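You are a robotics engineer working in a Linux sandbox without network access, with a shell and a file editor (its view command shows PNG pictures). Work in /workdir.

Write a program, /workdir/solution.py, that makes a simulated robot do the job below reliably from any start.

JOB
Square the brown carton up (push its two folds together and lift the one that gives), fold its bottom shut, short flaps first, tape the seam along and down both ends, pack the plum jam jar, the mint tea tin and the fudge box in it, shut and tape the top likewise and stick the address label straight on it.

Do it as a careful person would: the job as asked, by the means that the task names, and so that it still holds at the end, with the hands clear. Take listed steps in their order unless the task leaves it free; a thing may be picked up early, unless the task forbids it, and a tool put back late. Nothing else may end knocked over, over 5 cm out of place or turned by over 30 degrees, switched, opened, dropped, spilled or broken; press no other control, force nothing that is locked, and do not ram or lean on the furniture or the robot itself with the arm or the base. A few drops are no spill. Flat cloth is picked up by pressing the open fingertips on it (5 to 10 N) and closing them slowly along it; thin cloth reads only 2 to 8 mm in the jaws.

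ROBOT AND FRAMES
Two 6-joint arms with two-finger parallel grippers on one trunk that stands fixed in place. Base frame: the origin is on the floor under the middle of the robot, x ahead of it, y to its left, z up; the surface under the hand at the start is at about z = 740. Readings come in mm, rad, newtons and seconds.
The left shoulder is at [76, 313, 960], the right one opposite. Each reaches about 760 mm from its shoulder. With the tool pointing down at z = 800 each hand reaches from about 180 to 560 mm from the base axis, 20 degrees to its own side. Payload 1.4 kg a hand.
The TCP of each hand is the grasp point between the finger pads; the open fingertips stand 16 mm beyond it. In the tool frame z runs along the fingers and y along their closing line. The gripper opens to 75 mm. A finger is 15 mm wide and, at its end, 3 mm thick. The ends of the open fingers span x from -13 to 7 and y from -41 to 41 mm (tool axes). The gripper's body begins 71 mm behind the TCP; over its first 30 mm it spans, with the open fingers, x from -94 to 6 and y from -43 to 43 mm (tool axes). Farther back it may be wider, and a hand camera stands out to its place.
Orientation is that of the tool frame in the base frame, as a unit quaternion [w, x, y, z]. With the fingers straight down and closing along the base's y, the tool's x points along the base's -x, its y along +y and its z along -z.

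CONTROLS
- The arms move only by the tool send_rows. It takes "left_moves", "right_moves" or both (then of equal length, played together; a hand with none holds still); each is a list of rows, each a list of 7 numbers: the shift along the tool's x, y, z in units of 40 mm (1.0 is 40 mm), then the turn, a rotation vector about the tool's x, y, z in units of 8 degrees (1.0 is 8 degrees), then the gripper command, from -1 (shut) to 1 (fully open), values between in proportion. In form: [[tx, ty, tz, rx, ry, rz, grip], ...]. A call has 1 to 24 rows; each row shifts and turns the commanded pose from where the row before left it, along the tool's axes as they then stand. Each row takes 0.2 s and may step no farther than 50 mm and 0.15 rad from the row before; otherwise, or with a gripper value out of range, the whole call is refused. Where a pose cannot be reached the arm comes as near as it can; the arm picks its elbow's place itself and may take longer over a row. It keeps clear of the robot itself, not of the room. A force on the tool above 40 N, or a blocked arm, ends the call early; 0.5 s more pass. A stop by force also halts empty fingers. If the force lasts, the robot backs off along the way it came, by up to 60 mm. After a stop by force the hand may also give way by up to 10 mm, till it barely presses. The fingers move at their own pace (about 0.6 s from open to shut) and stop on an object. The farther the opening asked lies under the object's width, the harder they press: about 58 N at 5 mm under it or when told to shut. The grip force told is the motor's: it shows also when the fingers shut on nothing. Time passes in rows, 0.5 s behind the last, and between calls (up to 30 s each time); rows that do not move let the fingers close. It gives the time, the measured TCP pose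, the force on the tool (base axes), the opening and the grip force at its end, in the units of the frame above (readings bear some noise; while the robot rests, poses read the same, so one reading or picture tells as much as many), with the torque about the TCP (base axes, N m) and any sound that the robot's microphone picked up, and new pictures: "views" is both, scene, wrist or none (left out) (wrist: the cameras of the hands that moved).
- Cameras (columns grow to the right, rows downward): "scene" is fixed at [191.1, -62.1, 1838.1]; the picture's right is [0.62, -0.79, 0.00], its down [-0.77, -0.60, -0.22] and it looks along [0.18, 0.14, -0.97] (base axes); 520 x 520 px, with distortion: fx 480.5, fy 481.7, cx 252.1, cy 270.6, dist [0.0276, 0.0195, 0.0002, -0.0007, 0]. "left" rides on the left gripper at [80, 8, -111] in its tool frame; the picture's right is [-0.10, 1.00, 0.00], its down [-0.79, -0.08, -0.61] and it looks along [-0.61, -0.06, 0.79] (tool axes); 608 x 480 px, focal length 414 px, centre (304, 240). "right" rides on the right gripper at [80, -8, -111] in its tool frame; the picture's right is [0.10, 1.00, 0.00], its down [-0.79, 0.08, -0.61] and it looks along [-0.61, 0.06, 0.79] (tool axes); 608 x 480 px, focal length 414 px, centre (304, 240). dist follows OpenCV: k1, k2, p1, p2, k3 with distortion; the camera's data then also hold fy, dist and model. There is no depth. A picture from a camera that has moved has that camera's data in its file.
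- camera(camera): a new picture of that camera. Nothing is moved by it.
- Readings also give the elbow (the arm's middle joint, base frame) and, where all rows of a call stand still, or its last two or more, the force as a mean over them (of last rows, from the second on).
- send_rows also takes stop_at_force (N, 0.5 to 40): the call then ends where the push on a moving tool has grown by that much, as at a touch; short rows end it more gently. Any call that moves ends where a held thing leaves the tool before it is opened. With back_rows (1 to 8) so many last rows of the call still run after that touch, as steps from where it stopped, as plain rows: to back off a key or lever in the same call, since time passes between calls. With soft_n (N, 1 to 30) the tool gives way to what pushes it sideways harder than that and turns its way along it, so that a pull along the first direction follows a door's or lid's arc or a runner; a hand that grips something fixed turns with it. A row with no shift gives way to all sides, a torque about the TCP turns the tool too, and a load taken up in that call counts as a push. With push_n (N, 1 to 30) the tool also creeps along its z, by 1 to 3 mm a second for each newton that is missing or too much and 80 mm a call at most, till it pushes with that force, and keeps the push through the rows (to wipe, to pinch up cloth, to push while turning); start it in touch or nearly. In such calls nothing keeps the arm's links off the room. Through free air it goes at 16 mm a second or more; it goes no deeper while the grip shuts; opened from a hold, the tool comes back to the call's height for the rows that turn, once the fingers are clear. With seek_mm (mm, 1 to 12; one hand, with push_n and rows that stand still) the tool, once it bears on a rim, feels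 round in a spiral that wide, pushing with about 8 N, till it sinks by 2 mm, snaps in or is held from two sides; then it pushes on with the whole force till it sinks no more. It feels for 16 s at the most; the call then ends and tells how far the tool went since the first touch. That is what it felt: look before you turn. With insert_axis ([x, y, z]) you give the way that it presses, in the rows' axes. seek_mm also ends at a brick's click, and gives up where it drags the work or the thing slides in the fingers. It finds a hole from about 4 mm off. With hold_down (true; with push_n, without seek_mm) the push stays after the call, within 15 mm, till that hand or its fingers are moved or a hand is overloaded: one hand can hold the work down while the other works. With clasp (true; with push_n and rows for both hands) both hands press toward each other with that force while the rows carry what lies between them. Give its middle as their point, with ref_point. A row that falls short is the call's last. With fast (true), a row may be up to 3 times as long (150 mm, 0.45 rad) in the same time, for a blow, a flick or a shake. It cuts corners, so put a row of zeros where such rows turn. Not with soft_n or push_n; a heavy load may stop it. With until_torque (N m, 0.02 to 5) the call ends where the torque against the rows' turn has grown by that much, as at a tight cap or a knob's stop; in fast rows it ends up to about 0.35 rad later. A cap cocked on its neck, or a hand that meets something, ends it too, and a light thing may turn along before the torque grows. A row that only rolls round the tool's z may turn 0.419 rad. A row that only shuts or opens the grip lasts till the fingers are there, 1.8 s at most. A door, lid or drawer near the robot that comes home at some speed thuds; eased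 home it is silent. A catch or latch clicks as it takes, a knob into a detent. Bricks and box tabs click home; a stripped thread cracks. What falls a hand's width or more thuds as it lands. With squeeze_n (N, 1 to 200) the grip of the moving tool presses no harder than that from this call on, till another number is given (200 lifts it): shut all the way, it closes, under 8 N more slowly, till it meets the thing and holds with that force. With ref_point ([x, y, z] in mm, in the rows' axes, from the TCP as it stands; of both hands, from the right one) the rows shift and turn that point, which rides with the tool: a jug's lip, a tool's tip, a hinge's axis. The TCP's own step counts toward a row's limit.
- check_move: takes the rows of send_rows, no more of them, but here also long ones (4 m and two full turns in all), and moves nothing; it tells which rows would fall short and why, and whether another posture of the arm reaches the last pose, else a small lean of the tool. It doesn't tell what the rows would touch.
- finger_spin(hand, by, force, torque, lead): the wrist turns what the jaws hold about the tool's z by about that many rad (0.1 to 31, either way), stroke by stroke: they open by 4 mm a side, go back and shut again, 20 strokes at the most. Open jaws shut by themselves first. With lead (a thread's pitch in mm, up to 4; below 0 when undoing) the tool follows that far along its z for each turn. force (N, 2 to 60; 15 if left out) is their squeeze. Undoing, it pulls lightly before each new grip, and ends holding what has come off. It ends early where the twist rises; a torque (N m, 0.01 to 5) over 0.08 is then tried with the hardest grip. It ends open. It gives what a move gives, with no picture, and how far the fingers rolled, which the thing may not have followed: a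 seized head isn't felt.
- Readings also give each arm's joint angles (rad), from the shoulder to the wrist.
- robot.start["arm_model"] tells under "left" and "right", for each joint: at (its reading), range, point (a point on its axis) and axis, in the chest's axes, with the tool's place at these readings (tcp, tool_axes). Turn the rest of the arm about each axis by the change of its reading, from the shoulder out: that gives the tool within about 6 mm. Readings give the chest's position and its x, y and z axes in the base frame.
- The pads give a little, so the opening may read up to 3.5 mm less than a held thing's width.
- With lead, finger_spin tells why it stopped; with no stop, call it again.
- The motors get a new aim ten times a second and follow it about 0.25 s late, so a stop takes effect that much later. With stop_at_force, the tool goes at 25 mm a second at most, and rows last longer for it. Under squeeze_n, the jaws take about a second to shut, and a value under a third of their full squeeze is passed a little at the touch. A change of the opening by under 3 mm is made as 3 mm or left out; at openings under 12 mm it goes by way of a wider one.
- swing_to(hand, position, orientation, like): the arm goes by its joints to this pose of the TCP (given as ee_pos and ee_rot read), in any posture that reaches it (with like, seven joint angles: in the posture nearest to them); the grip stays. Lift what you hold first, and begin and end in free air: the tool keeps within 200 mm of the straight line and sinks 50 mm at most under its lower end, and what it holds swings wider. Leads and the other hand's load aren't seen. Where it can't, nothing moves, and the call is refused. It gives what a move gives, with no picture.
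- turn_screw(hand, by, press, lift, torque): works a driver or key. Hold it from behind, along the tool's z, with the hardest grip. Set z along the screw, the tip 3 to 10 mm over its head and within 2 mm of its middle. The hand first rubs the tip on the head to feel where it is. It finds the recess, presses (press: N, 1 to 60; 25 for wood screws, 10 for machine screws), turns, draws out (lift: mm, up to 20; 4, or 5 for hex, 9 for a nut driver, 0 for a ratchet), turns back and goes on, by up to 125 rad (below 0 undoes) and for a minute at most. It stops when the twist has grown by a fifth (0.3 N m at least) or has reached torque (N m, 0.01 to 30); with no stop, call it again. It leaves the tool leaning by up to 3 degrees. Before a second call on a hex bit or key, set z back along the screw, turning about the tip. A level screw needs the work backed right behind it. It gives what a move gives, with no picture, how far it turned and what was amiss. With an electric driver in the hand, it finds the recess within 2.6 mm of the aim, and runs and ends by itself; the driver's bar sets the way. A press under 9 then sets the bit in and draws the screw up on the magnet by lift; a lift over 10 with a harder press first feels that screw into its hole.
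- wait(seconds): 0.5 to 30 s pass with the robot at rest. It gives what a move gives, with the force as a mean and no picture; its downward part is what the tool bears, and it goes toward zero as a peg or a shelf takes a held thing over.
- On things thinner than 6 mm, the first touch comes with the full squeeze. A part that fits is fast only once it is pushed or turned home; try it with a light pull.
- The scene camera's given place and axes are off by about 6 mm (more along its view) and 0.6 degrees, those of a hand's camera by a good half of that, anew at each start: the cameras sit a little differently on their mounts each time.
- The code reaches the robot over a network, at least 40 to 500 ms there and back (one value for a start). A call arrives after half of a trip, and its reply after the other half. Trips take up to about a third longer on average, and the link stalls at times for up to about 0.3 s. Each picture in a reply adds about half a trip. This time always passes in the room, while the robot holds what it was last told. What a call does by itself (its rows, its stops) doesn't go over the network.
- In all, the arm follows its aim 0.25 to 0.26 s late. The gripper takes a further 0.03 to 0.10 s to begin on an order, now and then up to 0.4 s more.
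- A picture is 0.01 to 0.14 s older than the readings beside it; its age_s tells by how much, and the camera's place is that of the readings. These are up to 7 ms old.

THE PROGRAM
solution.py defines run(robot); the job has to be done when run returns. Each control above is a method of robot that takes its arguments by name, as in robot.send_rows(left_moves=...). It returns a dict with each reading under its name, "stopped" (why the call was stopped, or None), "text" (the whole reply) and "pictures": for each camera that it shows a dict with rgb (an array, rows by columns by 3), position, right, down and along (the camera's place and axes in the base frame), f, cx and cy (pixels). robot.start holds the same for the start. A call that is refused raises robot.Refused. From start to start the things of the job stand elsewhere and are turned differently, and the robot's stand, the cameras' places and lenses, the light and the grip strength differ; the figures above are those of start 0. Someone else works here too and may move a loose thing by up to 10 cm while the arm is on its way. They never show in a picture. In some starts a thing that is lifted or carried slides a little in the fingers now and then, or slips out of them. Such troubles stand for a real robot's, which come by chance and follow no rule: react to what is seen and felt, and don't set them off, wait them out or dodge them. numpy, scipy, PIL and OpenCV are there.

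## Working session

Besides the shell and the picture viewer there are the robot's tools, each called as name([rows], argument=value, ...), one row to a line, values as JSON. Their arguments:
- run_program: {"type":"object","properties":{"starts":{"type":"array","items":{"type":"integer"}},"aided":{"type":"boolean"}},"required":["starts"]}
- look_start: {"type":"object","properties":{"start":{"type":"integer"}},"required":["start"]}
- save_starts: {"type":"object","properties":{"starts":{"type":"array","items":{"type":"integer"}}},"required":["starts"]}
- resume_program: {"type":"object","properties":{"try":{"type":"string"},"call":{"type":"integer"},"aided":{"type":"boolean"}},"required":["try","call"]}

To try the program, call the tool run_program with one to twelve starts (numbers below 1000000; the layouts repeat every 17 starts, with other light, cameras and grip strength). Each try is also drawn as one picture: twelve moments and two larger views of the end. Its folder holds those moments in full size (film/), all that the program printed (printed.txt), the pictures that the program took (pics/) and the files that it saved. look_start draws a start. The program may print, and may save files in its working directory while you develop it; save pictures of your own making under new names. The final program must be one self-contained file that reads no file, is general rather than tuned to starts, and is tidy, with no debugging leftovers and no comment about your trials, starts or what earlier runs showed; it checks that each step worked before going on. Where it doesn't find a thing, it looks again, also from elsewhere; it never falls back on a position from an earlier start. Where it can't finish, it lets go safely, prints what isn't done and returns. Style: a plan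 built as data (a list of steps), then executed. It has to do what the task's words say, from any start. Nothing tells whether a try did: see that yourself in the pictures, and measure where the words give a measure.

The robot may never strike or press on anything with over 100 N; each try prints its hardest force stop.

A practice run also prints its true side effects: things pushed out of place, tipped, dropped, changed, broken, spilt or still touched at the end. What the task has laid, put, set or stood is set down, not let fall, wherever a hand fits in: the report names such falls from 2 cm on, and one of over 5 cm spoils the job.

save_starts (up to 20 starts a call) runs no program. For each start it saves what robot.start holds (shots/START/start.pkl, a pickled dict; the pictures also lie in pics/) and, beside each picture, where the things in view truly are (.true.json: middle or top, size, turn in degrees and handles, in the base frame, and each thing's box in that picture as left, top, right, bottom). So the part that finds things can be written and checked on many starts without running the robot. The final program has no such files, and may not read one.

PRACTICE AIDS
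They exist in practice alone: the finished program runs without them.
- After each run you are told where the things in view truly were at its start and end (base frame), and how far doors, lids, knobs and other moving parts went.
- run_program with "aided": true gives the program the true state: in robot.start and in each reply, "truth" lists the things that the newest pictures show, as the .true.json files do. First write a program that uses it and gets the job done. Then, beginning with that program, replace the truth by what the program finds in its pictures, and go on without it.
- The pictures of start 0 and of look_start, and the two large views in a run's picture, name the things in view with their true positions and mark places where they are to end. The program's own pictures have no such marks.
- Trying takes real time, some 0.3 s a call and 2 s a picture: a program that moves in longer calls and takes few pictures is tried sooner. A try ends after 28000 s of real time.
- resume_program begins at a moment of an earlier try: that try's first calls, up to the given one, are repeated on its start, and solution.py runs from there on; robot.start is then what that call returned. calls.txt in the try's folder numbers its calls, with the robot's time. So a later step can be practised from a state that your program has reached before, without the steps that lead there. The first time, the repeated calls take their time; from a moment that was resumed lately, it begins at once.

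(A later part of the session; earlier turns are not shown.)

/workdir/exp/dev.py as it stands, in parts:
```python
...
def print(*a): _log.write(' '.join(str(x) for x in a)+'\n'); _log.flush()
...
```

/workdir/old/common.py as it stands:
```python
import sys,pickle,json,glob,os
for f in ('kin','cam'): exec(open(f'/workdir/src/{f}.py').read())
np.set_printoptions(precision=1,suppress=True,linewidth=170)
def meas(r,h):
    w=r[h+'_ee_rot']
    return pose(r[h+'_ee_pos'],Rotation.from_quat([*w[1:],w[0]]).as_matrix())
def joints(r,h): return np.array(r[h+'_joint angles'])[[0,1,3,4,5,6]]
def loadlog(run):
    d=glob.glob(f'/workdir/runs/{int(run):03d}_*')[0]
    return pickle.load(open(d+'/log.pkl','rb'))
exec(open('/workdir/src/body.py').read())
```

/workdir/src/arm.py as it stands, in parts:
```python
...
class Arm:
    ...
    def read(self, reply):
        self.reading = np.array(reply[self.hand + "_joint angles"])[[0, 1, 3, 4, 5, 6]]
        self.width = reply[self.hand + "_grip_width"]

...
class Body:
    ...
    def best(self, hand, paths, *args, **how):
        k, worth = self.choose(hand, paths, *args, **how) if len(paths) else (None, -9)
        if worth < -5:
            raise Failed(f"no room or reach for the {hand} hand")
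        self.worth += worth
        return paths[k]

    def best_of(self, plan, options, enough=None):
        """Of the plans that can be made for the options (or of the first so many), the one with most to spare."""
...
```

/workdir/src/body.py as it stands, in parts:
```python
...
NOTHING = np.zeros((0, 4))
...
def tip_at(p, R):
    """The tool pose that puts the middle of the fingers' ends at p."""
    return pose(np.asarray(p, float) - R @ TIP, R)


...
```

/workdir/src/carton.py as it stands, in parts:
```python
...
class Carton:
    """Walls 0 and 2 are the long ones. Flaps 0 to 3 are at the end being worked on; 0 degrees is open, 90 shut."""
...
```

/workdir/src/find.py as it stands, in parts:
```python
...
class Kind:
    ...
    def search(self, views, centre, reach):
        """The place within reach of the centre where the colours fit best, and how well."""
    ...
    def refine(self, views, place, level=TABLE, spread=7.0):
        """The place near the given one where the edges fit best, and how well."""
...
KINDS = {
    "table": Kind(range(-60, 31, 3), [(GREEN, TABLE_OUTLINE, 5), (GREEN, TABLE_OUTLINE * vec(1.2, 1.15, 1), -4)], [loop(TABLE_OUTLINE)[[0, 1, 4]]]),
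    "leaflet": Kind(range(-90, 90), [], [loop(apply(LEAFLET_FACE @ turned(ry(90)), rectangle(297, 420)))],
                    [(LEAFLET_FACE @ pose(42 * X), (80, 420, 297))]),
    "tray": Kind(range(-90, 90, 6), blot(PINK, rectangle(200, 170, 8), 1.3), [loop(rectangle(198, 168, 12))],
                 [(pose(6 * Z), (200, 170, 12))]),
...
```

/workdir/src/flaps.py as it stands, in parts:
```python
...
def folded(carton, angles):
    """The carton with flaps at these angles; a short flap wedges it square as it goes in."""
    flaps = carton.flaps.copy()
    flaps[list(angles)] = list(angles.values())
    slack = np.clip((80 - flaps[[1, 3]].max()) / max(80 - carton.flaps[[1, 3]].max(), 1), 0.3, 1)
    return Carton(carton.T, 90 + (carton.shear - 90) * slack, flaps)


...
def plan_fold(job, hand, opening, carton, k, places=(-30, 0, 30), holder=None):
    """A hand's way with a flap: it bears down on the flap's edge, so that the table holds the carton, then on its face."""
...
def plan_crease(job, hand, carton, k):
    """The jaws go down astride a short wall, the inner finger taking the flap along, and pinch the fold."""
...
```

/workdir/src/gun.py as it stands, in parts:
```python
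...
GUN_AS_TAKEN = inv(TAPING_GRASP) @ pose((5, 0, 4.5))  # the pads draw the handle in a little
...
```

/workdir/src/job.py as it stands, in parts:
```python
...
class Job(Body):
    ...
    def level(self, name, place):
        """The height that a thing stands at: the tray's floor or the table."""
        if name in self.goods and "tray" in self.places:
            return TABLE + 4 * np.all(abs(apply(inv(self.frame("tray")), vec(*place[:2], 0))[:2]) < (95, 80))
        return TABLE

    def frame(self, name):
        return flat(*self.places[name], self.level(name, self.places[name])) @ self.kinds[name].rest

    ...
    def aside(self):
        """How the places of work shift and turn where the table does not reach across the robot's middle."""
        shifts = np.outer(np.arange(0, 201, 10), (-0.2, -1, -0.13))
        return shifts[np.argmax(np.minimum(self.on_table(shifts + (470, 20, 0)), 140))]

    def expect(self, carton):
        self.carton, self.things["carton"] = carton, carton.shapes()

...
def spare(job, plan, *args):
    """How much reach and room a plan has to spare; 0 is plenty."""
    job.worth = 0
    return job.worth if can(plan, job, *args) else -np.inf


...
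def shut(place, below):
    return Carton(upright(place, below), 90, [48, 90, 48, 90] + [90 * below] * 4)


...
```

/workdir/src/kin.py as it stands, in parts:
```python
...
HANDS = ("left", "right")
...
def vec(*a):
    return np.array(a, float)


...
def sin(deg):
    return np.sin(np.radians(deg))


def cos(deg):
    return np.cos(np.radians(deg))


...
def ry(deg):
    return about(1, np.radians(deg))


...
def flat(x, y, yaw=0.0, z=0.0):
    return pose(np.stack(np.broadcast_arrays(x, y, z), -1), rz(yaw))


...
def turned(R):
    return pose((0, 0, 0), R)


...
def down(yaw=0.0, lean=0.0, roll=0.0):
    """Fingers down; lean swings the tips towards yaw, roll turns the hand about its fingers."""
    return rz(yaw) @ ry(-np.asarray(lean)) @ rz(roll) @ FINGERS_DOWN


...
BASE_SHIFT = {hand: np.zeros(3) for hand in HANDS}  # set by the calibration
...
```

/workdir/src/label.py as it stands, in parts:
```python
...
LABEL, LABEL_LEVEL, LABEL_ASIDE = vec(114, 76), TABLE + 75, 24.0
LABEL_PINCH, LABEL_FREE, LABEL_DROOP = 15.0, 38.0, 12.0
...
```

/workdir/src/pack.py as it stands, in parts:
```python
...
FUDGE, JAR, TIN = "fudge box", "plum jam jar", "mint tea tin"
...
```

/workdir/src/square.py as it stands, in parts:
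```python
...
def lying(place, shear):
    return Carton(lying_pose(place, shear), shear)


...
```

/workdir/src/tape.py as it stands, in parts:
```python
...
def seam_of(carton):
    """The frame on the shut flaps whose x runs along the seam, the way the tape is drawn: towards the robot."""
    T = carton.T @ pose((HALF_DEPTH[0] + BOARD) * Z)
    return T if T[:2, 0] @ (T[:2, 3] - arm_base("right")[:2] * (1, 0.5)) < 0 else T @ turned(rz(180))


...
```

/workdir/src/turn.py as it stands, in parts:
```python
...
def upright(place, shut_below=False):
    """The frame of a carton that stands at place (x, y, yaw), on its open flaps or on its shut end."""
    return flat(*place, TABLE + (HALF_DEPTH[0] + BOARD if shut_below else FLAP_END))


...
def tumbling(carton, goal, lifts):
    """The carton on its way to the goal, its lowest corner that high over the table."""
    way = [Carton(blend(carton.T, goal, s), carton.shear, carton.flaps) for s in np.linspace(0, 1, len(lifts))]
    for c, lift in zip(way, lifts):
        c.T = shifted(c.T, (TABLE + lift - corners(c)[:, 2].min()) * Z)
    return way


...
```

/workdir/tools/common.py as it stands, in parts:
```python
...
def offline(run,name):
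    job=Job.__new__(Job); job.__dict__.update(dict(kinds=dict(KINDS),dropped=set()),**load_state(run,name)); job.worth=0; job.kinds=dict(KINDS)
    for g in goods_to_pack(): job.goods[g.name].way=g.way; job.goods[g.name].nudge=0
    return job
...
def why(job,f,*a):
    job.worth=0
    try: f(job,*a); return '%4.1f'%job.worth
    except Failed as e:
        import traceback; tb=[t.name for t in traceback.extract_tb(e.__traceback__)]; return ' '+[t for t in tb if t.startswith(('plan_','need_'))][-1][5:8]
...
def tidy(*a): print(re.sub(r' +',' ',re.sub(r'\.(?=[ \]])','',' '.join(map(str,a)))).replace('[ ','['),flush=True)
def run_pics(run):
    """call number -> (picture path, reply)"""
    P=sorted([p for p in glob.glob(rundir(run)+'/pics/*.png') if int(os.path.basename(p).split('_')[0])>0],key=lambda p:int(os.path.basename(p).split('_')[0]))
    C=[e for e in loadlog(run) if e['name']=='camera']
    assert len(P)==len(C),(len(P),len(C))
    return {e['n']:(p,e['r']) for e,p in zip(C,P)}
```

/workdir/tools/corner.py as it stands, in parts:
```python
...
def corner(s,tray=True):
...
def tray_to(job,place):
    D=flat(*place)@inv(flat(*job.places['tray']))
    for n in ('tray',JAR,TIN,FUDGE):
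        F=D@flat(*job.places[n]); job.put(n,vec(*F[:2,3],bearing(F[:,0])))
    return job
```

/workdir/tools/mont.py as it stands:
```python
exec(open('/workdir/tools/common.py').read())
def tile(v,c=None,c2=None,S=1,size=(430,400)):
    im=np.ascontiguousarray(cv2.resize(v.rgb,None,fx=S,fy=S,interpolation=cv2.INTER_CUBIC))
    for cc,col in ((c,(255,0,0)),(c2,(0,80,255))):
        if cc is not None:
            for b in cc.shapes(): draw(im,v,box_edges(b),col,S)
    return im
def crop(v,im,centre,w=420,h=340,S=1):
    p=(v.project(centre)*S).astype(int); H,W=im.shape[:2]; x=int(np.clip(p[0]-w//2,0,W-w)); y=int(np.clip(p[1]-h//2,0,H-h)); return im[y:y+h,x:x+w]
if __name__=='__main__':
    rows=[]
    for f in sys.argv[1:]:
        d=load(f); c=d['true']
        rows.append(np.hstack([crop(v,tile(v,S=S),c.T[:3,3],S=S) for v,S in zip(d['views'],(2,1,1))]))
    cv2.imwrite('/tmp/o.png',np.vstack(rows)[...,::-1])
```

```bash
cd /workdir && pkill -f /tmp/a.py; cat > /tmp/a.py <<'P'
exec(open('/workdir/tools/common.py').read()); exec(open('/workdir/tools/corner.py').read())
def w(job,f,*a):
    t=time.time(); r=why(job,f,*a); return f'{r.strip()}({time.time()-t:.0f}s)'
for s in eval(sys.argv[1]):
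    job=corner(s); tray_to(job,vec(640,-330,job.places['tray'][2])); job.gun_in_hand=GUN_AS_TAKEN; job.gun_home=None
    tidy('L',s,job.aside(),{n:p.round() for n,p in job.places.items()})
    for g in ((450,-150,-20),(450,-150,-5),(490,-140,-35)): tidy('slide',g,w(job,plan_slide,job.carton,vec(*g)),'sq',w(job,plan_squaring,vec(*g)),'up',*[w(job,plan_standing_up,lying(vec(*g),92),p) for p in((420,-130,-35),(430,-150,-20),(430,-130,-10))])
    for p in ((420,-130,-35),(430,-130,-15),(400,-150,-35)):
      for below in (False,True):
        c=Carton(upright(p,below),90,[0]*4+[90*below]*4); job.expect(c)
        def fold(job,k,c): job.best_of(lambda *how: plan_fold(job, *how, c, k), itertools.product(HANDS, (0, 30)))
        def cre(job,k,c): job.best_of(lambda hand: plan_crease(job, hand, c, k), zip(HANDS))
        tidy(p,below,'f3',w(job,fold,3,c),'cr',w(job,cre,3,folded(c,{3:54})),'f1',w(job,fold,1,folded(c,{3:88})),'l1',w(job,plan_long_flap,folded(c,{3:88,1:54}),1,(0,2)),
          'l2',*[w(job,plan_long_flap,folded(c,{3:88,1:88,k:50}),k,[2-k]) for k in (0,2)],'spr',w(job,plan_spreading,c,25),'tape',w(job,plan_taping,shut(p,below)))
    tidy('gun',w(job,plan_gun_grasp,job.places['gun']),w(job,plan_gun_shift,job.places['gun'],job.places['gun']),'peel',*[w(job,plan_peeling,k) for k in (90,-90)],'lay',*[w(job,plan_laying,shut((420,-130,-35),True),k) for k in (90,-90)])
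P
time timeout 570 tools/par /tmp/a.py '[11,13]'
```

```text
L 11 [-34 -170 -22.1] {'table': array([350., -490., -46]), 'leaflet': array([398., -612., -53]), 'tray': array([640., -330., 98]), 'fudge box': array([684., -324., 100]), 'plum jam jar': array([607., -389., 98]), 'mint tea tin': array([593., -285., 98]), 'carton': array([261., -185., -21]), 'feeder': array([52., -484., -52]), 'gun': array([-167., -517., -46])}
slide (450, -150, -20) -1.0(0s) sq sta(0s) up sta(0s) -1.9(0s) sta(0s)
slide (450, -150, -5) -1.0(0s) sq roo(0s) up sta(0s) -2.9(0s) sta(0s)
slide (490, -140, -35) -1.4(0s) sq sta(0s) up sta(0s) -2.0(0s) sta(0s)
(420, -130, -35) False f3 -0.4(1s) cr -0.9(0s) f1 -0.7(1s) l1 -2.6(3s) l2 -1.0(1s) -0.6(2s) spr -2.1(0s) tape -2.7(0s)
(420, -130, -35) True f3 -0.2(1s) cr -0.5(0s) f1 -0.7(1s) l1 -2.3(4s) l2 -1.0(1s) -0.7(2s) spr -2.3(0s) tape -3.8(1s)
(430, -130, -15) False f3 -0.8(0s) cr -0.8(0s) f1 -0.7(1s) l1 -2.7(3s) l2 -1.1(1s) -0.6(2s) spr -1.9(0s) tape gun(0s)
(430, -130, -15) True f3 -0.3(1s) cr -0.5(0s) f1 -0.7(1s) l1 -2.3(4s) l2 -1.0(2s) -0.8(2s) spr -1.8(0s) tape gun(0s)
(400, -150, -35) False f3 -0.3(1s) cr -0.9(0s) f1 -0.7(1s) l1 -2.6(4s) l2 -1.0(2s) -0.5(2s) spr -2.1(0s) tape -2.6(0s)
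(400, -150, -35) True f3 -0.2(1s) cr -0.5(0s) f1 -0.7(1s) l1 -2.3(4s) l2 -1.0(2s) -0.8(2s) spr -2.3(0s) tape -5.0(1s)
gun gun(0s) -0.4(0s) peel pee(0s) pee(0s) lay lay(0s) lay(0s)
L 13 [-28 -140 -18.2] {'table': array([312., -466., -48]), 'leaflet': array([424., -623., -40]), 'tray': array([640., -330., -49]), 'fudge box': array([606., -359., -47]), 'plum jam jar': array([634., -262., -49]), 'mint tea tin': array([702., -341., -49]), 'carton': array([246., -187., -41]), 'feeder': array([19., -520., -45]), 'gun': array([-172., -569., -52])}
slide (450, -150, -20) -1.5(0s) sq roo(0s) up sta(0s) -1.1(0s) -1.1(0s)
slide (450, -150, -5) -3.6(0s) sq roo(0s) up sta(0s) -1.4(0s) -1.3(0s)
slide (490, -140, -35) -1.9(0s) sq roo(0s) up sta(0s) -0.6(0s) -0.5(0s)
(420, -130, -35) False f3 -0.5(1s) cr -1.2(0s) f1 -0.8(1s) l1 -2.6(3s) l2 -1.0(1s) -0.8(2s) spr -2.1(0s) tape -2.7(0s)
(420, -130, -35) True f3 -0.2(1s) cr -0.5(0s) f1 -0.8(1s) l1 -2.4(3s) l2 -1.2(2s) -0.6(3s) spr -2.3(1s) tape -3.6(1s)
(430, -130, -15) False f3 -0.9(1s) cr -1.1(0s) f1 -0.8(1s) l1 -2.9(3s) l2 -1.1(1s) -0.7(2s) spr -1.9(0s) tape gun(0s)
(430, -130, -15) True f3 -0.4(1s) cr -0.5(0s) f1 -0.8(1s) l1 -2.5(4s) l2 -1.0(2s) -0.6(2s) spr -1.9(0s) tape gun(0s)
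(400, -150, -35) False f3 -0.5(1s) cr -1.1(0s) f1 -0.8(1s) l1 -2.6(4s) l2 -1.2(1s) -0.8(2s) spr -2.1(0s) tape -2.6(0s)
(400, -150, -35) True f3 -0.2(1s) cr -0.5(0s) f1 -0.7(1s) l1 -2.3(4s) l2 -1.0(2s) -0.5(3s) spr -2.3(0s) tape -4.7(0s)
gun -0.3(0s) 0.0(0s) peel pee(0s) pee(0s) lay lay(0s) lay(0s)
real	0m57.600s
user	1m44.237s
sys	0m7.347s
```

```bash
cd /workdir && cat > /tmp/a.py <<'P'
exec(open('/workdir/tools/common.py').read()); exec(open('/workdir/tools/corner.py').read())
def peel(job, side, slant, dip, across):
    dip=np.array([dip])
    bent = LABEL_FREE * X + (LABEL_FREE - LABEL_PINCH) * np.c_[-cos(dip), 0 * dip, sin(dip)]
    spots = np.stack(np.broadcast_arrays((-20, 0, 24), (LABEL_PINCH, 0, 3), bent, (LABEL_PINCH, 0, 45), (LABEL_PINCH + 10, 0, 125)), 1)+across*Y
    paths = flat(*job.places["feeder"], LABEL_LEVEL) @ tip_at(spots, (down(0, 90 - dip, side)@ry(slant))[:, None])
    return job.best("right", paths, 34, 0, but=("arm", "label"), touching=("feeder",))
def lay(job, carton, side, slant, turn):
    def plan(aside):
        far = seam_of(carton) @ flat(0,aside,turn)@ flat(-LABEL[0] / 2, 0, 180)
        dip = np.arange(30.0, 46, 5)
        slopes = np.outer(dip + LABEL_DROOP, (1, 1, 0.7, 0.45, 0.25, 0.12, 0.12, 0.12))
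        spots = (LABEL[0] - LABEL_PINCH) * np.stack([-cos(slopes), 0 * slopes, sin(slopes)], -1)
        spots += [45 * Z, 8 * Z, *np.zeros((4, 3)), (-22, 0, 3), (-50, 0, 25)]
        paths = far @ tip_at(spots, (down(0, 90 - dip, side)@ry(slant))[:, None])
        return far, job.best("right", paths, 10, abs(dip - 35) / 30, want=8, but=("arm", "label"), touching=("carton",), load=NOTHING)
    return job.best_of(plan, zip((LABEL_ASIDE, -LABEL_ASIDE)))
f=lambda w:'   .' if w<-99 else '%4.1f'%w
for s in eval(sys.argv[1]):
    job=corner(s); c=shut((420,-130,-35),True); job.expect(c); print('L',s,'dips 20..70 | lay turn 0 90 180 270')
    for side in (90,-90):
        for slant in range(-90,91,15):
            r=[f(max(spare(job,peel,side,slant,d,a) for a in(-25,0,25))) for d in range(20,71,10)]
            l=[f(spare(job,lay,c,side,slant,t)) for t in (0,90,180,270)]
            print('%3d %3d'%(side,slant),*r,'|',*l)
P
time timeout 570 tools/par /tmp/a.py '[11,13]'
```

```text
L 11 dips 20..70 | lay turn 0 90 180 270
 90 -90    .    .    .    .    .    . |    .    .    .    .
 90 -75    .    .    .    .    .    . |    .    .    .    .
 90 -60    .    .    .    .    .    . |    .    .    .    .
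 90 -45    .    .    .    .    .    . |    .    .    .    .
 90 -30    .    .    .    .    .    . |    .    .    .    .
 90 -15    .    .    .    .    .    . | -1.9    .    .    .
 90   0    .    .    .    .    .    . |    .    .    .    .
 90  15    .    .    .    .    .    . |    .    .    .    .
 90  30    .    .    .    .    .    . |    .    .    .    .
 90  45    .    .    .    .    .    . |    .    .    .    .
 90  60    .    .    .    .    .    . |    .    .    .    .
 90  75    .    .    .    .    .    . |    .    .    .    .
 90  90    .    .    .    .    .    . |    .    .    .    .
-90 -90    .    .    .    .    .    . |    .    .    .    .
-90 -75    .    .    .    .    .    . |    .    . -2.6    .
-90 -60    .    .    .    .    .    . |    .    . -2.0    .
-90 -45    .    .    .    .    .    . |    . -2.2    .    .
-90 -30    .    .    .    .    .    . |    . -0.5    .    .
-90 -15    .    .    .    .    .    . |    .  0.0    .    .
-90   0    .    .    .    .    . -1.6 |    .  0.0    .    .
-90  15    .    .    .    . -1.7 -0.5 |    .  0.0    .    .
-90  30    .    .    . -2.4 -1.3 -0.7 |    .  0.0    .    .
-90  45    .    .    .    .    .    . |    .    .    .    .
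-90  60    .    .    .    .    .    . |    .    .    .    .
-90  75    .    .    .    .    .    . |    .    .    .    .
-90  90    .    .    .    .    .    . |    .    .    .    .
L 13 dips 20..70 | lay turn 0 90 180 270
 90 -90    .    .    .    .    .    . |    .    .    .    .
 90 -75    .    .    .    .    .    . |    .    .    .    .
 90 -60    .    .    .    .    .    . |    .    .    .    .
 90 -45    .    .    .    .    .    . |    .    .    .    .
 90 -30    .    .    .    .    .    . |    .    .    .    .
 90 -15    .    .    .    .    .    . | -1.9    .    .    .
 90   0    .    .    .    .    .    . |    .    .    .    .
 90  15    .    .    .    .    .    . |    .    .    .    .
 90  30    .    .    .    .    .    . |    .    .    .    .
 90  45    .    .    .    .    .    . |    .    .    .    .
 90  60    .    .    .    .    .    . |    .    .    .    .
 90  75    .    .    .    .    .    . |    .    .    .    .
 90  90    .    .    .    .    .    . |    .    .    .    .
-90 -90    .    .    .    .    .    . |    .    .    .    .
-90 -75    .    .    .    .    .    . |    .    . -2.3    .
-90 -60    .    .    .    .    .    . |    .    . -1.8    .
-90 -45    .    .    .    .    .    . |    . -2.0    .    .
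-90 -30    .    .    .    .    .    . |    . -0.4    .    .
-90 -15    .    .    .    .    . -1.2 |    .  0.0    .    .
-90   0    .    .    . -2.2 -0.7  0.0 |    .  0.0    .    .
-90  15    . -1.4 -0.7 -0.1 -0.2 -0.4 |    .  0.0    .    .
-90  30    .    .    .    .    .    . |    . -0.1    .    .
-90  45    .    .    .    .    .    . |    .    .    .    .
-90  60    .    .    .    .    .    . |    .    .    .    .
-90  75    .    .    .    .    .    . |    .    .    .    .
-90  90    .    .    .    .    .    . |    .    .    .    .
real	0m1.064s
user	0m1.825s
sys	0m0.129s
```

```bash
cd /workdir && cat > /tmp/a.py <<'P'
exec(open('/workdir/tools/common.py').read()); exec(open('/workdir/tools/corner.py').read())
def w(job,f,*a):
    t=time.time(); r=why(job,f,*a); return f'{r.strip()}'
for s in eval(sys.argv[1]):
    job=corner(s); tray_to(job,vec(640,-330,job.places['tray'][2])); job.gun_in_hand=GUN_AS_TAKEN; job.gun_home=None
    c=Carton(upright((425,-135,-35)),90,[90]*4+[0]*4); job.expect(c); t=time.time()
    print('L',s,'on end: yaw -45 -35 -25')
    for x in (420,450,480):
        for y in (-120,-150,-180):
            r=[]
            for yaw in (-45,-35,-25):
                a=max(spare(job,plan_clamping,c,flat(x,y,yaw)@turned(ry(90)),l,14) for l in (-20,-34))
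                e=tumbling(c,flat(x,y,yaw)@turned(ry(90)),[0,0])[-1]
                b=spare(job,plan_setting_down,e,[(430,-140,-35)]) if a>-99 else a
                r.append('%.1f/%.1f'%(a,b))
            tidy(x,y,*r,'%.0fs'%(time.time()-t))
    for p in ((420,-130,-35),(430,-140,-25),(460,-130,-35)):
        c=Carton(upright(p,True),90,[0]*4+[90]*4); job.expect(c)
        tidy(p,*[(n[:3],[[w(job,plan_put_in,h,g,c,k) for k in g.grasps] for h in HANDS],w(job,plan_packing,g,job.frame(n))) for n,g in job.goods.items()])
P
time timeout 570 tools/par /tmp/a.py '[11,13]' | tr -d "'"
```

```text
L 11 on end: yaw -45 -35 -25
420 -120 -inf/-inf -inf/-inf -inf/-inf 0s
420 -150 -3.3/-inf -inf/-inf -3.2/-2.5 3s
420 -180 -inf/-inf -inf/-inf -3.1/-1.9 6s
450 -120 -3.5/-inf -inf/-inf -inf/-inf 8s
450 -150 -3.3/-inf -inf/-inf -inf/-inf 10s
450 -180 -inf/-inf -inf/-inf -1.6/-1.4 12s
480 -120 -3.1/-inf -inf/-inf -inf/-inf 14s
480 -150 -3.4/-inf -inf/-inf -1.5/-1.5 17s
480 -180 -inf/-inf -inf/-inf -1.7/-1.4 20s
(420, -130, -35) (fud, [[put, put, put], [-0.9, -0.9, -1.0]], pac) (plu, [[-2.7, -1.3, -1.1, -0.8], [-1.9, -1.3, -1.1, -1.0]], -1.2) (min, [[-1.2, -1.1, -0.7, -0.6], [-1.6, -1.2, -1.5, -1.7]], -1.2)
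(430, -140, -25) (fud, [[put, put, put], [-0.9, -0.9, -1.0]], pac) (plu, [[put, -3.0, -1.6, -1.3], [-1.9, -1.3, -1.1, -1.0]], -1.2) (min, [[-1.5, -1.1, -0.7, -0.6], [-1.2, -1.1, -0.7, -0.9]], -1.1)
(460, -130, -35) (fud, [[put, put, put], [-1.1, -0.9, -1.0]], pac) (plu, [[put, -2.8, -1.3, -1.1], [-1.9, -1.3, -1.1, -1.0]], -1.2) (min, [[put, -1.2, -0.8, -0.6], [-1.6, -1.2, -1.3, -1.6]], -1.2)
L 13 on end: yaw -45 -35 -25
420 -120 -3.0/-inf -2.8/-inf -2.8/-2.5 4s
420 -150 -3.0/-inf -3.7/-inf -1.4/-1.2 8s
420 -180 -3.0/-inf -3.6/-inf -1.3/-1.9 11s
450 -120 -2.8/-inf -2.8/-inf -3.6/-1.3 15s
450 -150 -3.0/-inf -3.6/-inf -1.2/-1.1 19s
450 -180 -2.7/-inf -3.6/-3.5 -1.2/-1.1 23s
480 -120 -2.8/-inf -2.7/-2.1 -1.5/-1.2 27s
480 -150 -2.6/-inf -2.6/-1.9 -1.1/-1.1 32s
480 -180 -2.6/-inf -3.6/-1.9 -1.1/-1.1 37s
(420, -130, -35) (fud, [[put, put, put], [-1.1, -0.9, -1.0]], pac) (plu, [[-3.4, -1.4, -1.2, -0.8], [-1.9, -1.3, -1.1, -1.0]], -1.0) (min, [[-1.2, -1.1, -0.7, -0.6], [-1.8, -1.3, -1.3, -1.7]], -1.3)
(430, -140, -25) (fud, [[put, put, put], [-0.9, -0.9, -1.0]], pac) (plu, [[put, -3.7, -1.7, -1.5], [-1.9, -1.3, -1.1, -1.0]], -1.0) (min, [[-1.8, -1.1, -0.7, -0.6], [-1.2, -1.1, -0.7, -0.8]], -0.7)
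(460, -130, -35) (fud, [[put, put, put], [-1.5, -1.2, -1.0]], pac) (plu, [[put, -3.6, -1.4, -1.3], [-1.9, -1.3, -1.1, -1.0]], -1.0) (min, [[put, -1.2, -1.0, -0.6], [-1.9, -1.4, -1.3, -1.5]], -1.3)
real	0m38.429s
user	0m56.703s
sys	0m2.654s
```

```bash
cd /workdir && cat src/watch.py | sed -n '/^def guesses_at/,$p'; cat exp/aid.py; tail -12 runs/096_start130/out.txt | cut -c1-200; tail -12 runs/096_start132/out.txt | cut -c1-200
```

```text
def guesses_at(job):
    """How the carton may stand: as it was meant to, as it stood before a turn, or toppled off its end."""
    carton, guesses = job.carton, [job.carton]
    if abs(job.seen.T[2] - carton.T[2])[:3].max() > 0.5:
        guesses.append(job.seen)
    if abs(carton.T[2, 0]) > 0.5:
        place = *(carton.T[:2, 3] + 60 * carton.T[:2, 2]), bearing(carton.T[:, 2])
        guesses.append(Carton(upright(place, True), 90, np.roll(carton.flaps, 4)))
    return guesses


def see_carton(job):
    """Look at the carton from afar, then from above on both sides; it may not be as it was meant to be."""
    if job.seen is job.carton and job.seen_at == job.moves:
        return
    clear_hands(job)
    free = [hand for hand in HANDS if not job.arms[hand].holds]
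    views = [job.look(camera) for camera in ("scene", *free)]
    guesses, options = guesses_at(job), []
    for reach in (30, 70):
        if not any(option[2] > 0.75 for option in options):
            options += [(guess, *CartonFit(views, guess).roughly(reach)) for guess in guesses]
    guess, carton, _ = max(options, key=lambda option: option[2])
    job.expect(carton)
    middle = corners(carton).mean(0)
    for hand in free:
        with contextlib.suppress(Failed):
            views.append(job.look_at(hand, middle, 430, bearing(middle - arm_base(hand)) + 15 * SIDE[hand], 55))
    fits = [CartonFit(views, guess, carton).closely()]
    if fits[0][1] < 0.25:
        fits += [CartonFit(views, guess, CartonFit(views, guess).roughly(70)[0]).closely() for guess in guesses]
    carton, score = max(fits, key=lambda fit: fit[1])
    if score < 0.18:
        job.expect(guesses[0])
        raise Failed("the carton does not stand as it should")
    job.expect(carton)
    job.seen, job.seen_at, job.views = carton, job.moves, views


def tape_shows(job):
    """Whether the board is more orange on both sides of the seam, all along it, than farther out."""
    spots = apply(seam_of(job.carton), np.array([[(x, y, 0) for x in range(-90, 91, 10)] for y in (-7, 7, -52, 52)]))
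    blues = np.array([view.sample(spots, np.where(view.mask, tints(view.rgb)[..., 1], np.nan), np.nan) for view in job.views
                      if unit(view.T[:3, 3] - spots[0, 9])[2] > 0.5])
    less_blue = blues[:, 2:] - blues[:, :2] > 0.09
    return less_blue.any(0).mean(1).min() > 0.8


def see_tape(job):
    see_carton(job)
    if job.carton.flaps[:4].min() > 80 and not tape_shows(job):
        job.strip_laid = False
        job.expect(folded(job.carton, {0: HALF_SHUT, 2: HALF_SHUT}))
        see_carton(job)


# ---------------------------------------------------------------- watching what is held

GUN_PLATE = np.array([(59, 43, -29), (163, 43, -29), (242, -27, -29), (236, -35, -29), (189, -26, -29), (59, -13, -29)], float)


def look_at_held(job, hand, point, yaws):
    """The other hand's pictures of what a hand holds."""
    views = []
    for yaw in yaws:
        with contextlib.suppress(Failed):
            views.append(job.look_at(OTHER[hand], point, 290, yaw, 25))
    job.park(OTHER[hand])
    return views


def fit_held(job, views, frames, spread, edges, solid):
    """How a held thing has slid or swung between the pads; frames places it for such moves."""
    x, score = fit_outline(views, lambda x: carried(frames(x), edges), 0 * spread, spread,
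                           lambda x: [*job.things["carton"], *solid(frames(x))], 16, 300)
    return x * (score > 0.15)


def gun_edges(eyes):
    drums = ((54.5, ROLL), (12, ROLLER))
    rims = [loop(circle(radius, z, 24) + centre) for radius, centre in drums for z in (-25, 25)]
    return np.vstack([*rims, loop(circle(37.6, 25, 24) + ROLL), loop(GUN_PLATE), *(sides(radius, -25, 25, eyes, centre) for radius, centre in drums)])


def gun_solids(G):
    return [Cylinder(G @ pose(ROLL), (109, 109, 50)), Box(G @ pose(5 * X), (108, 23, 28)),
            Box(G @ pose((112, 13, -27.5)), (105, 54, 2)), Box(G @ pose((185, -8, -27.5), rz(-25)), (90, 25, 2))]


def see_gun_in_hand(job):
    """The gun can slide along its handle and swing sideways; whatever else the fit finds is the camera's error."""
    def moved(x):
        return pose(x[..., :3] + GUN_GRIPPED, from_rotvec(x[..., 3:])) @ pose(-GUN_GRIPPED)

    arm = job.arms["right"]
    G = arm.pose @ GUN_AS_TAKEN
    views = look_at_held(job, "right", apply(G, ROLL + 30 * X), (-70, -25))
    edges = gun_edges(apply(inv(G), np.reshape([view.T[:3, 3] for view in views], (-1, 3))))
    slip = moved(fit_held(job, views, lambda x: G @ moved(x), vec(6, 3, 3, 1.2, 6, 1.2), edges, gun_solids) * (1, 0, 0, 0, 1, 0))
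    astray = norm(apply(slip, ROLLER) - ROLLER)
    job.gun_in_hand = GUN_AS_TAKEN @ slip if astray > 6 else GUN_AS_TAKEN
    arm.load = placed(job.gun_in_hand, GUN_BALLS)
    if astray > 22:
        raise Failed("the gun has swung round in the fingers")


def see_goods_in_hand(job, hand, goods):
    def frames(x):
        return T @ pose(x[..., :3], ry(x[..., 3])) @ held

    arm, kind = job.arms[hand], KINDS[goods.name]
    T, held = arm.pose, inv(goods.grasp)
    F = T @ held
    views = [job.look(hand), *look_at_held(job, hand, apply(F, goods.size[2] / 2 * Z), [bearing(F[:, 0]) - 80 * SIDE[hand]])]
    edges = kind.outline(apply(inv(F), [view.T[:3, 3] for view in views]))
    held = inv(T) @ frames(fit_held(job, views, frames, vec(8, 2, 7, 4), edges, kind.shapes))
    goods.grasp, arm.load = inv(held), placed(held, goods.balls())

# ---- truth stand-ins and data collection
DRY_=lambda: globals().get('DRY')
def all_truth(job):
    t={x['name']:x for x in job.robot.start.get('truth',[])}
    for e in job.robot.log:
        for x in e['r'].get('truth',[]): t[x['name']]=x
    return t
def recent_truth(job,n):
    return {x['name']:x for e in job.robot.log[-n:] for x in e['r'].get('truth',[])}
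def true_carton(t,old=None):
    W=['front','right','back','left']; fl=np.zeros(8) if old is None else old[1].copy(); sh=2.0 if old is None else old[0]; A=[];B=[]
    for n,e in t.items():
        w=n.split()[2:]
        if not n.startswith('brown carton') or 'now' not in e: continue
        if w[1]=='wall': sh=180-e['now'] if w[0]=='back' else e['now']
        else: fl[W.index(w[0])+4*(w[1]=='top')]=e['now']
    S=Carton(np.eye(4),sh,fl).shapes()
    for n,e in t.items():
        w=n.split()[2:]
        if not n.startswith('brown carton') or w==['inside']: continue
        k=0 if not w else W.index(w[0])+{'wall':0,'bottom':4,'top':8}[w[1]]
        A.append(S[k].T[:3,3]); B.append(e['centre'])
        if 'axis' in e and k>3: A.append(Carton(np.eye(4),sh,fl).frames()[k,:3,3]); B.append(e['pivot'])
    A,B=np.array(A),np.array(B,float); R=Rotation.align_vectors(B-B.mean(0),A-A.mean(0))[0].as_matrix()
    return pose(B.mean(0)-R@A.mean(0),R),sh,fl
def carton_of(job,t):
    T,sh,fl=true_carton(t,getattr(job,'_tc',None)); job._tc=(sh,fl)
    V=[Carton(T,sh,fl),Carton(T@turned(rx(180)),180-sh,fl[[6,5,4,7,2,1,0,3]])]
    V+=[Carton(c.T@turned(rz(180)),c.shear,c.flaps[[2,3,0,1,6,7,4,5]]) for c in V]
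    return min(V,key=lambda c:gap(c.T,job.carton.T)[1])
def cstr(c): return ' '.join(f"at {c.T[:3,3].round()} x{(c.T[:3,0]*100).round()} z{(c.T[:3,2]*100).round()} sh{c.shear:.0f} fl{c.flaps.astype(int)}".replace('.','').split())
def peek(job,cams=('scene',),say=True):
    t={}
    for c in cams: t.update(truth(job,c))
    c=carton_of(job,t)
    if say: print('  ',job.robot.n,cstr(c))
    return c
def keep(job,kind,**d):
    os.makedirs('data',exist_ok=True)
    with open(f'data/{job.robot.n:04d}_{kind}.pkl','wb') as f: _P(f).dump(dict(d,step=getattr(job,'_what',''),things=job.things,places=dict(job.places),poses={h:a.pose for h,a in job.arms.items()}))
def true_places(t):
    P={n:vec(*t[n]['centre'][:2],t[n]['yaw']) for n in (FUDGE,JAR,TIN) if n in t}
    if 'gift tray' in t: P['tray']=vec(*t['gift tray']['centre'][:2],t['gift tray']['yaw'])
    if 'address label' in t: e=t['address label']; P['feeder']=vec(*apply(flat(*e['centre'][:2],e['yaw']+90),-57*X)[:2],e['yaw']+90)
    if 'blue tape gun' in t: e=t['blue tape gun']; P['gun']=vec(*e['handles'][0][:2],e['yaw'])
    return P
def miss(job,name):
    p=true_places(all_truth(job)).get(name)
    if p is None or name not in job.places: return ''
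    e=job.places[name]-p; e[2]=wrap(e[2],180)*(name not in(JAR,TIN)); return e
def _logged(f):
    def g(job,*a,**k):
        r=f(job,*a,**k); name=[x for x in a if isinstance(x,str) and x in KINDS][0]
        if f.__name__=='locate' and len(a[1])<5: keep(job,'locate',views=a[1],name=name,truth=all_truth(job),ok=r,centre=a[2])
        e=miss(job,name)
        if not r or len(e) and abs(e).max()>4: print('    ',job.robot.n,f.__name__,name,r,job.places.get(name),'err',e)
        return r
    return g
locate,see_near=_logged(locate),_logged(see_near)
_look=Body.look
def look(job,camera):
    v=_look(job,camera); job.robot.views=job.robot.__dict__.get('views',[])[-4:]+[v]; return v
Body.look=look
_see_carton,_see_gun,_see_goods,_shows=see_carton,see_gun_in_hand,see_goods_in_hand,tape_shows
def see_carton(job):
    if job.seen is job.carton and job.seen_at==job.moves: return
    e,n0,before=job.carton,job.robot.n,job.seen
    try: _see_carton(job)
    except Failed: keep(job,'lost',views=job.robot.views,expected=e,seen=before,truth=recent_truth(job,job.robot.n-n0)); raise
    t=recent_truth(job,job.robot.n-n0); c=job.carton; o=''; true=None
    try:
        true=carton_of(job,t); d=(c.T[:3,3]-true.T[:3,3]); o=' | err %.0f %.0f° sh%.0f fl%s'%(norm(d),gap(c.T,true.T)[1],c.shear-true.shear,(c.flaps-true.flaps)[:4].astype(int))
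        if norm(d)<3.5 and gap(c.T,true.T)[1]<2 and abs(c.shear-true.shear)<4 and abs(c.flaps-true.flaps)[:4].max()<6: o=''
    except Exception: pass
    keep(job,'carton',views=job.views,expected=e,seen=before,found=c,true=true,truth=t,holds=job.arms['right'].holds)
    print('    ',job.robot.n,' '.join(f"{c.T[:3,3].round()} y{wrap(bearing(c.T[:,1])-90,180):.0f} sh{c.shear:.0f} {c.flaps[:4].astype(int)}{o}".replace('.','').split()))
    for n,g in job.goods.items():
        if g.packed and n in t and n in job._what: print('      ',n,apply(inv(c.T),t[n]['centre']),'tilt',t[n].get('tilt'))
def tape_shows(job):
    r=_shows(job)
    if not r: print('     tape does not show')
    return r
def see_gun_in_hand(job):
    T=job.arms['right'].pose; n0=job.robot.n; _see_gun(job); G=T@job.gun_in_hand; t=recent_truth(job,job.robot.n-n0).get('blue tape gun')
    keep(job,'gunheld',views=job.robot.views[-3:],G=G,T=T,truth=t,carton=job.carton)
    if t:
        h,c=apply(inv(G),t['handles'][0][:3]),apply(inv(G),t['centre'])-(93.5,16,0); print('     gun',apply(inv(GUN_AS_TAKEN)@job.gun_in_hand,ROLLER)-ROLLER,'err',c+(c-h)*1.4)
def see_goods_in_hand(job,hand,goods):
    T=job.arms[hand].pose; n0=job.robot.n; F0=T@inv(goods.grasp); _see_goods(job,hand,goods); F=T@inv(goods.grasp); t=recent_truth(job,job.robot.n-n0).get(goods.name)
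    keep(job,'goodsheld',views=job.robot.views[-2:],name=goods.name,F=F0,found=F,T=T,truth=t,carton=job.carton); m=goods.size[2]/2*Z
    if t: print('     held',apply(inv(F0)@F,m)-m,'err',apply(inv(F),t['centre'])-m,'tilt',t.get('tilt'),round(np.degrees(np.arccos(F[2,2]))),'w',job.arms[hand].width)
_feel=Body.feel_down
def feel_down(job,**p):
    r=_feel(job,**p); print('     felt',*[round(apply(T,TOE)[2]-TABLE,1) for T in r.values()]); return r
Body.feel_down=feel_down
_works=works
def works(job,step):
    n=[k for k,p in enumerate(PLAN) if p is step][0]
    if step.look and step.look.__name__=='see_carton': step=step._replace(look=see_carton)
    job._what=step.what; n0=job.robot.n; print(f'-- {n} {step.what}')
    ok=_works(job,step)
    if ok:
        job._next=n+1
        if n==1: keep(job,'survey',points=job.points,truth=all_truth(job))
        if job.robot.n>n0: mark(job,str(n+1))
    return ok
def main(job):
    job.sounds=[]
    try: carry_out(job,PLAN[getattr(job,'_next',0):globals().get('LAST',99)]); print('DONE')
    except Failed as e: print('GAVE UP',e); leave_off(job); print('LEFT OFF',job.left[0].what,e)
JOB=Job
     86 locate carton False None err 
     86 locate mint tea tin True [548.3 -76.7   0. ] err [-1.7 -4.7  0. ]
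     90 locate carton False None err 
     93 locate carton False None err 
     95 locate carton False None err 
     97 locate carton False None err 
     99 locate carton False None err 
     101 locate carton False None err 
     104 locate carton False None err 
     106 locate carton False None err 
trouble as I find the things: the carton is not to be found
GAVE UP the carton is not to be found
     122 locate gun True [-169.8 -581.   -49.3] err [  2.2 -12.    2.7]
     125 locate carton False None err 
     128 locate carton False None err 
     130 locate carton False None err 
     132 locate carton False None err 
     134 locate carton False None err 
     136 locate carton False None err 
     138 locate carton False None err 
     140 locate carton False None err 
     142 locate carton False None err 
trouble as I find the things: the carton is not to be found
GAVE UP the carton is not to be found
```

```bash
cd /workdir && cat > /tmp/a.py <<'P'
exec(open('/workdir/tools/common.py').read()); exec(open('/workdir/tools/corner.py').read())
rows=[]
for s in (11,13):
    true=corner(s); job=offline({11:'96_130',13:'96_132'}[s],'1'); V=job.views; hands=[v for v in V if v.hand]
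    print('L',s,len(V),len(job.points),{h:BASE_SHIFT[h] for h in HANDS},[np.degrees(a.offset) for a in job.arms.values()])
    p,f=KINDS['table'].search(V,(550,-150),400); print('table',p,f,KINDS['table'].refine(hands,p),true.places['table'])
    for n in ("tray", "feeder", "gun", "carton", FUDGE, JAR, TIN):
        p,f=KINDS[n].search(V,true.places['table'],620); o=[]
        for W in (hands,[v for v in hands if v.hand=='left'],[v for v in hands if v.hand=='right']):
            q,g=KINDS[n].refine(W,true.places[n],true.level(n,true.places[n])); o+=[q-true.places[n],'%.2f'%g]
        tidy(n,(p-true.places[n]).round(),'%.2f'%f,'|',*o)
    T=[cv2.resize(v.rgb,(190,150)) for v in V]; T+=[0*T[0]]*(24-len(T)); rows+=[np.hstack(T[i:i+8]) for i in (0,8,16)]
cv2.imwrite('/tmp/o.png',np.vstack(rows)[...,::-1])
P
python3 /tmp/a.py
```

```text
L 11 23 207 {'left': array([ 5.3,  3.4, 16. ]), 'right': array([-6.8, -0.7,  1.9])} [array([0.6, 0.9, 0.2, 0.5, 1.3, 0.6]), array([ 1.2,  0.6,  0.8, -2.4,  2.3, -3.1])]
table [ 426. -394.  -48.] 0.61561775 (array([ 426. , -414.3,  -50.5]), np.float64(0.09218397537269021)) [ 350. -490.  -46.]
tray [-783 -89 -188] 0.33 | [-2 -2.5 0.2] 0.32 [-1.6 3.3 0.2] 0.38 [-13 -4.5 1 ] 0.32
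feeder [22 -2 2] 1.10 | [0 0 0] 0.00 [0 0 0] 0.00 [0 0 0] 0.00
gun [25 -1 1] 0.69 | [0 0 0] 0.00 [0 0 0] 0.00 [0 0 0] 0.00
carton [-311 -337 -24] 0.39 | [-4.5 -3.2 1.5] 0.43 [-4.6 -1.6 1.1] 0.46 [-10.6 -21.3 0.3] 0.55
fudge box [-3 1 -178] 0.44 | [0.7 -2 0.8] 0.30 [-0.2 -3.4 -0.9] 0.43 [0.2 -1.8 -0.5] 0.40
plum jam jar [-2 -2 -98] 0.40 | [0.7 -3.8 -0 ] 0.24 [-2.4 0.5 -0 ] 0.41 [-4 -4.3 0 ] 0.28
mint tea tin [0 -2 -98] 0.44 | [0.1 -1.3 -0 ] 0.22 [-1.6 -0.4 0 ] 0.39 [-1 -3.6 -0 ] 0.38
L 13 23 259 {'left': array([7.3, 2.4, 2.7]), 'right': array([-24.7,  -3.2,   2.9])} [array([ 0. , -0.1,  0.3,  1.3, -0.6,  0.8]), array([ 0. , -1.2,  0.7, -6.5, -0.9,  0.6])]
table [ 318. -466.  -48.] 0.6536074 (array([ 311.8, -466.3,  -47.9]), np.float64(0.17705068288084072)) [ 312. -466.  -48.]
tray [1 3 1] 0.29 | [-2.7 1.5 0.8] 0.32 [-5.6 5.6 1.1] 0.35 [1.6 -2.1 0.3] 0.34
feeder [5 -90 85] 0.68 | [0 0 0] 0.00 [0 0 0] 0.00 [0 0 0] 0.00
gun [12 23 -3] 0.29 | [0 0 0] 0.00 [0 0 0] 0.00 [0 0 0] 0.00
carton [14 1 2] 0.24 | [-3.1 0.8 0.1] 0.39 [0.3 0 3.7] 0.38 [-3.6 -4.8 -0.3] 0.56
fudge box [-1 4 -1] 0.55 | [-0.8 3.1 0.3] 0.43 [-3.7 5.5 0.2] 0.38 [-1.3 2.7 0.6] 0.57
plum jam jar [3 7 49] 0.48 | [-0.6 5.5 0 ] 0.22 [-5.5 6.1 0 ] 0.27 [-1 4.4 -0 ] 0.33
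mint tea tin [3 6 49] 0.50 | [-1.3 3.7 -0 ] 0.21 [-3.1 3.2 -0 ] 0.20 [-1 3.8 0 ] 0.36
```

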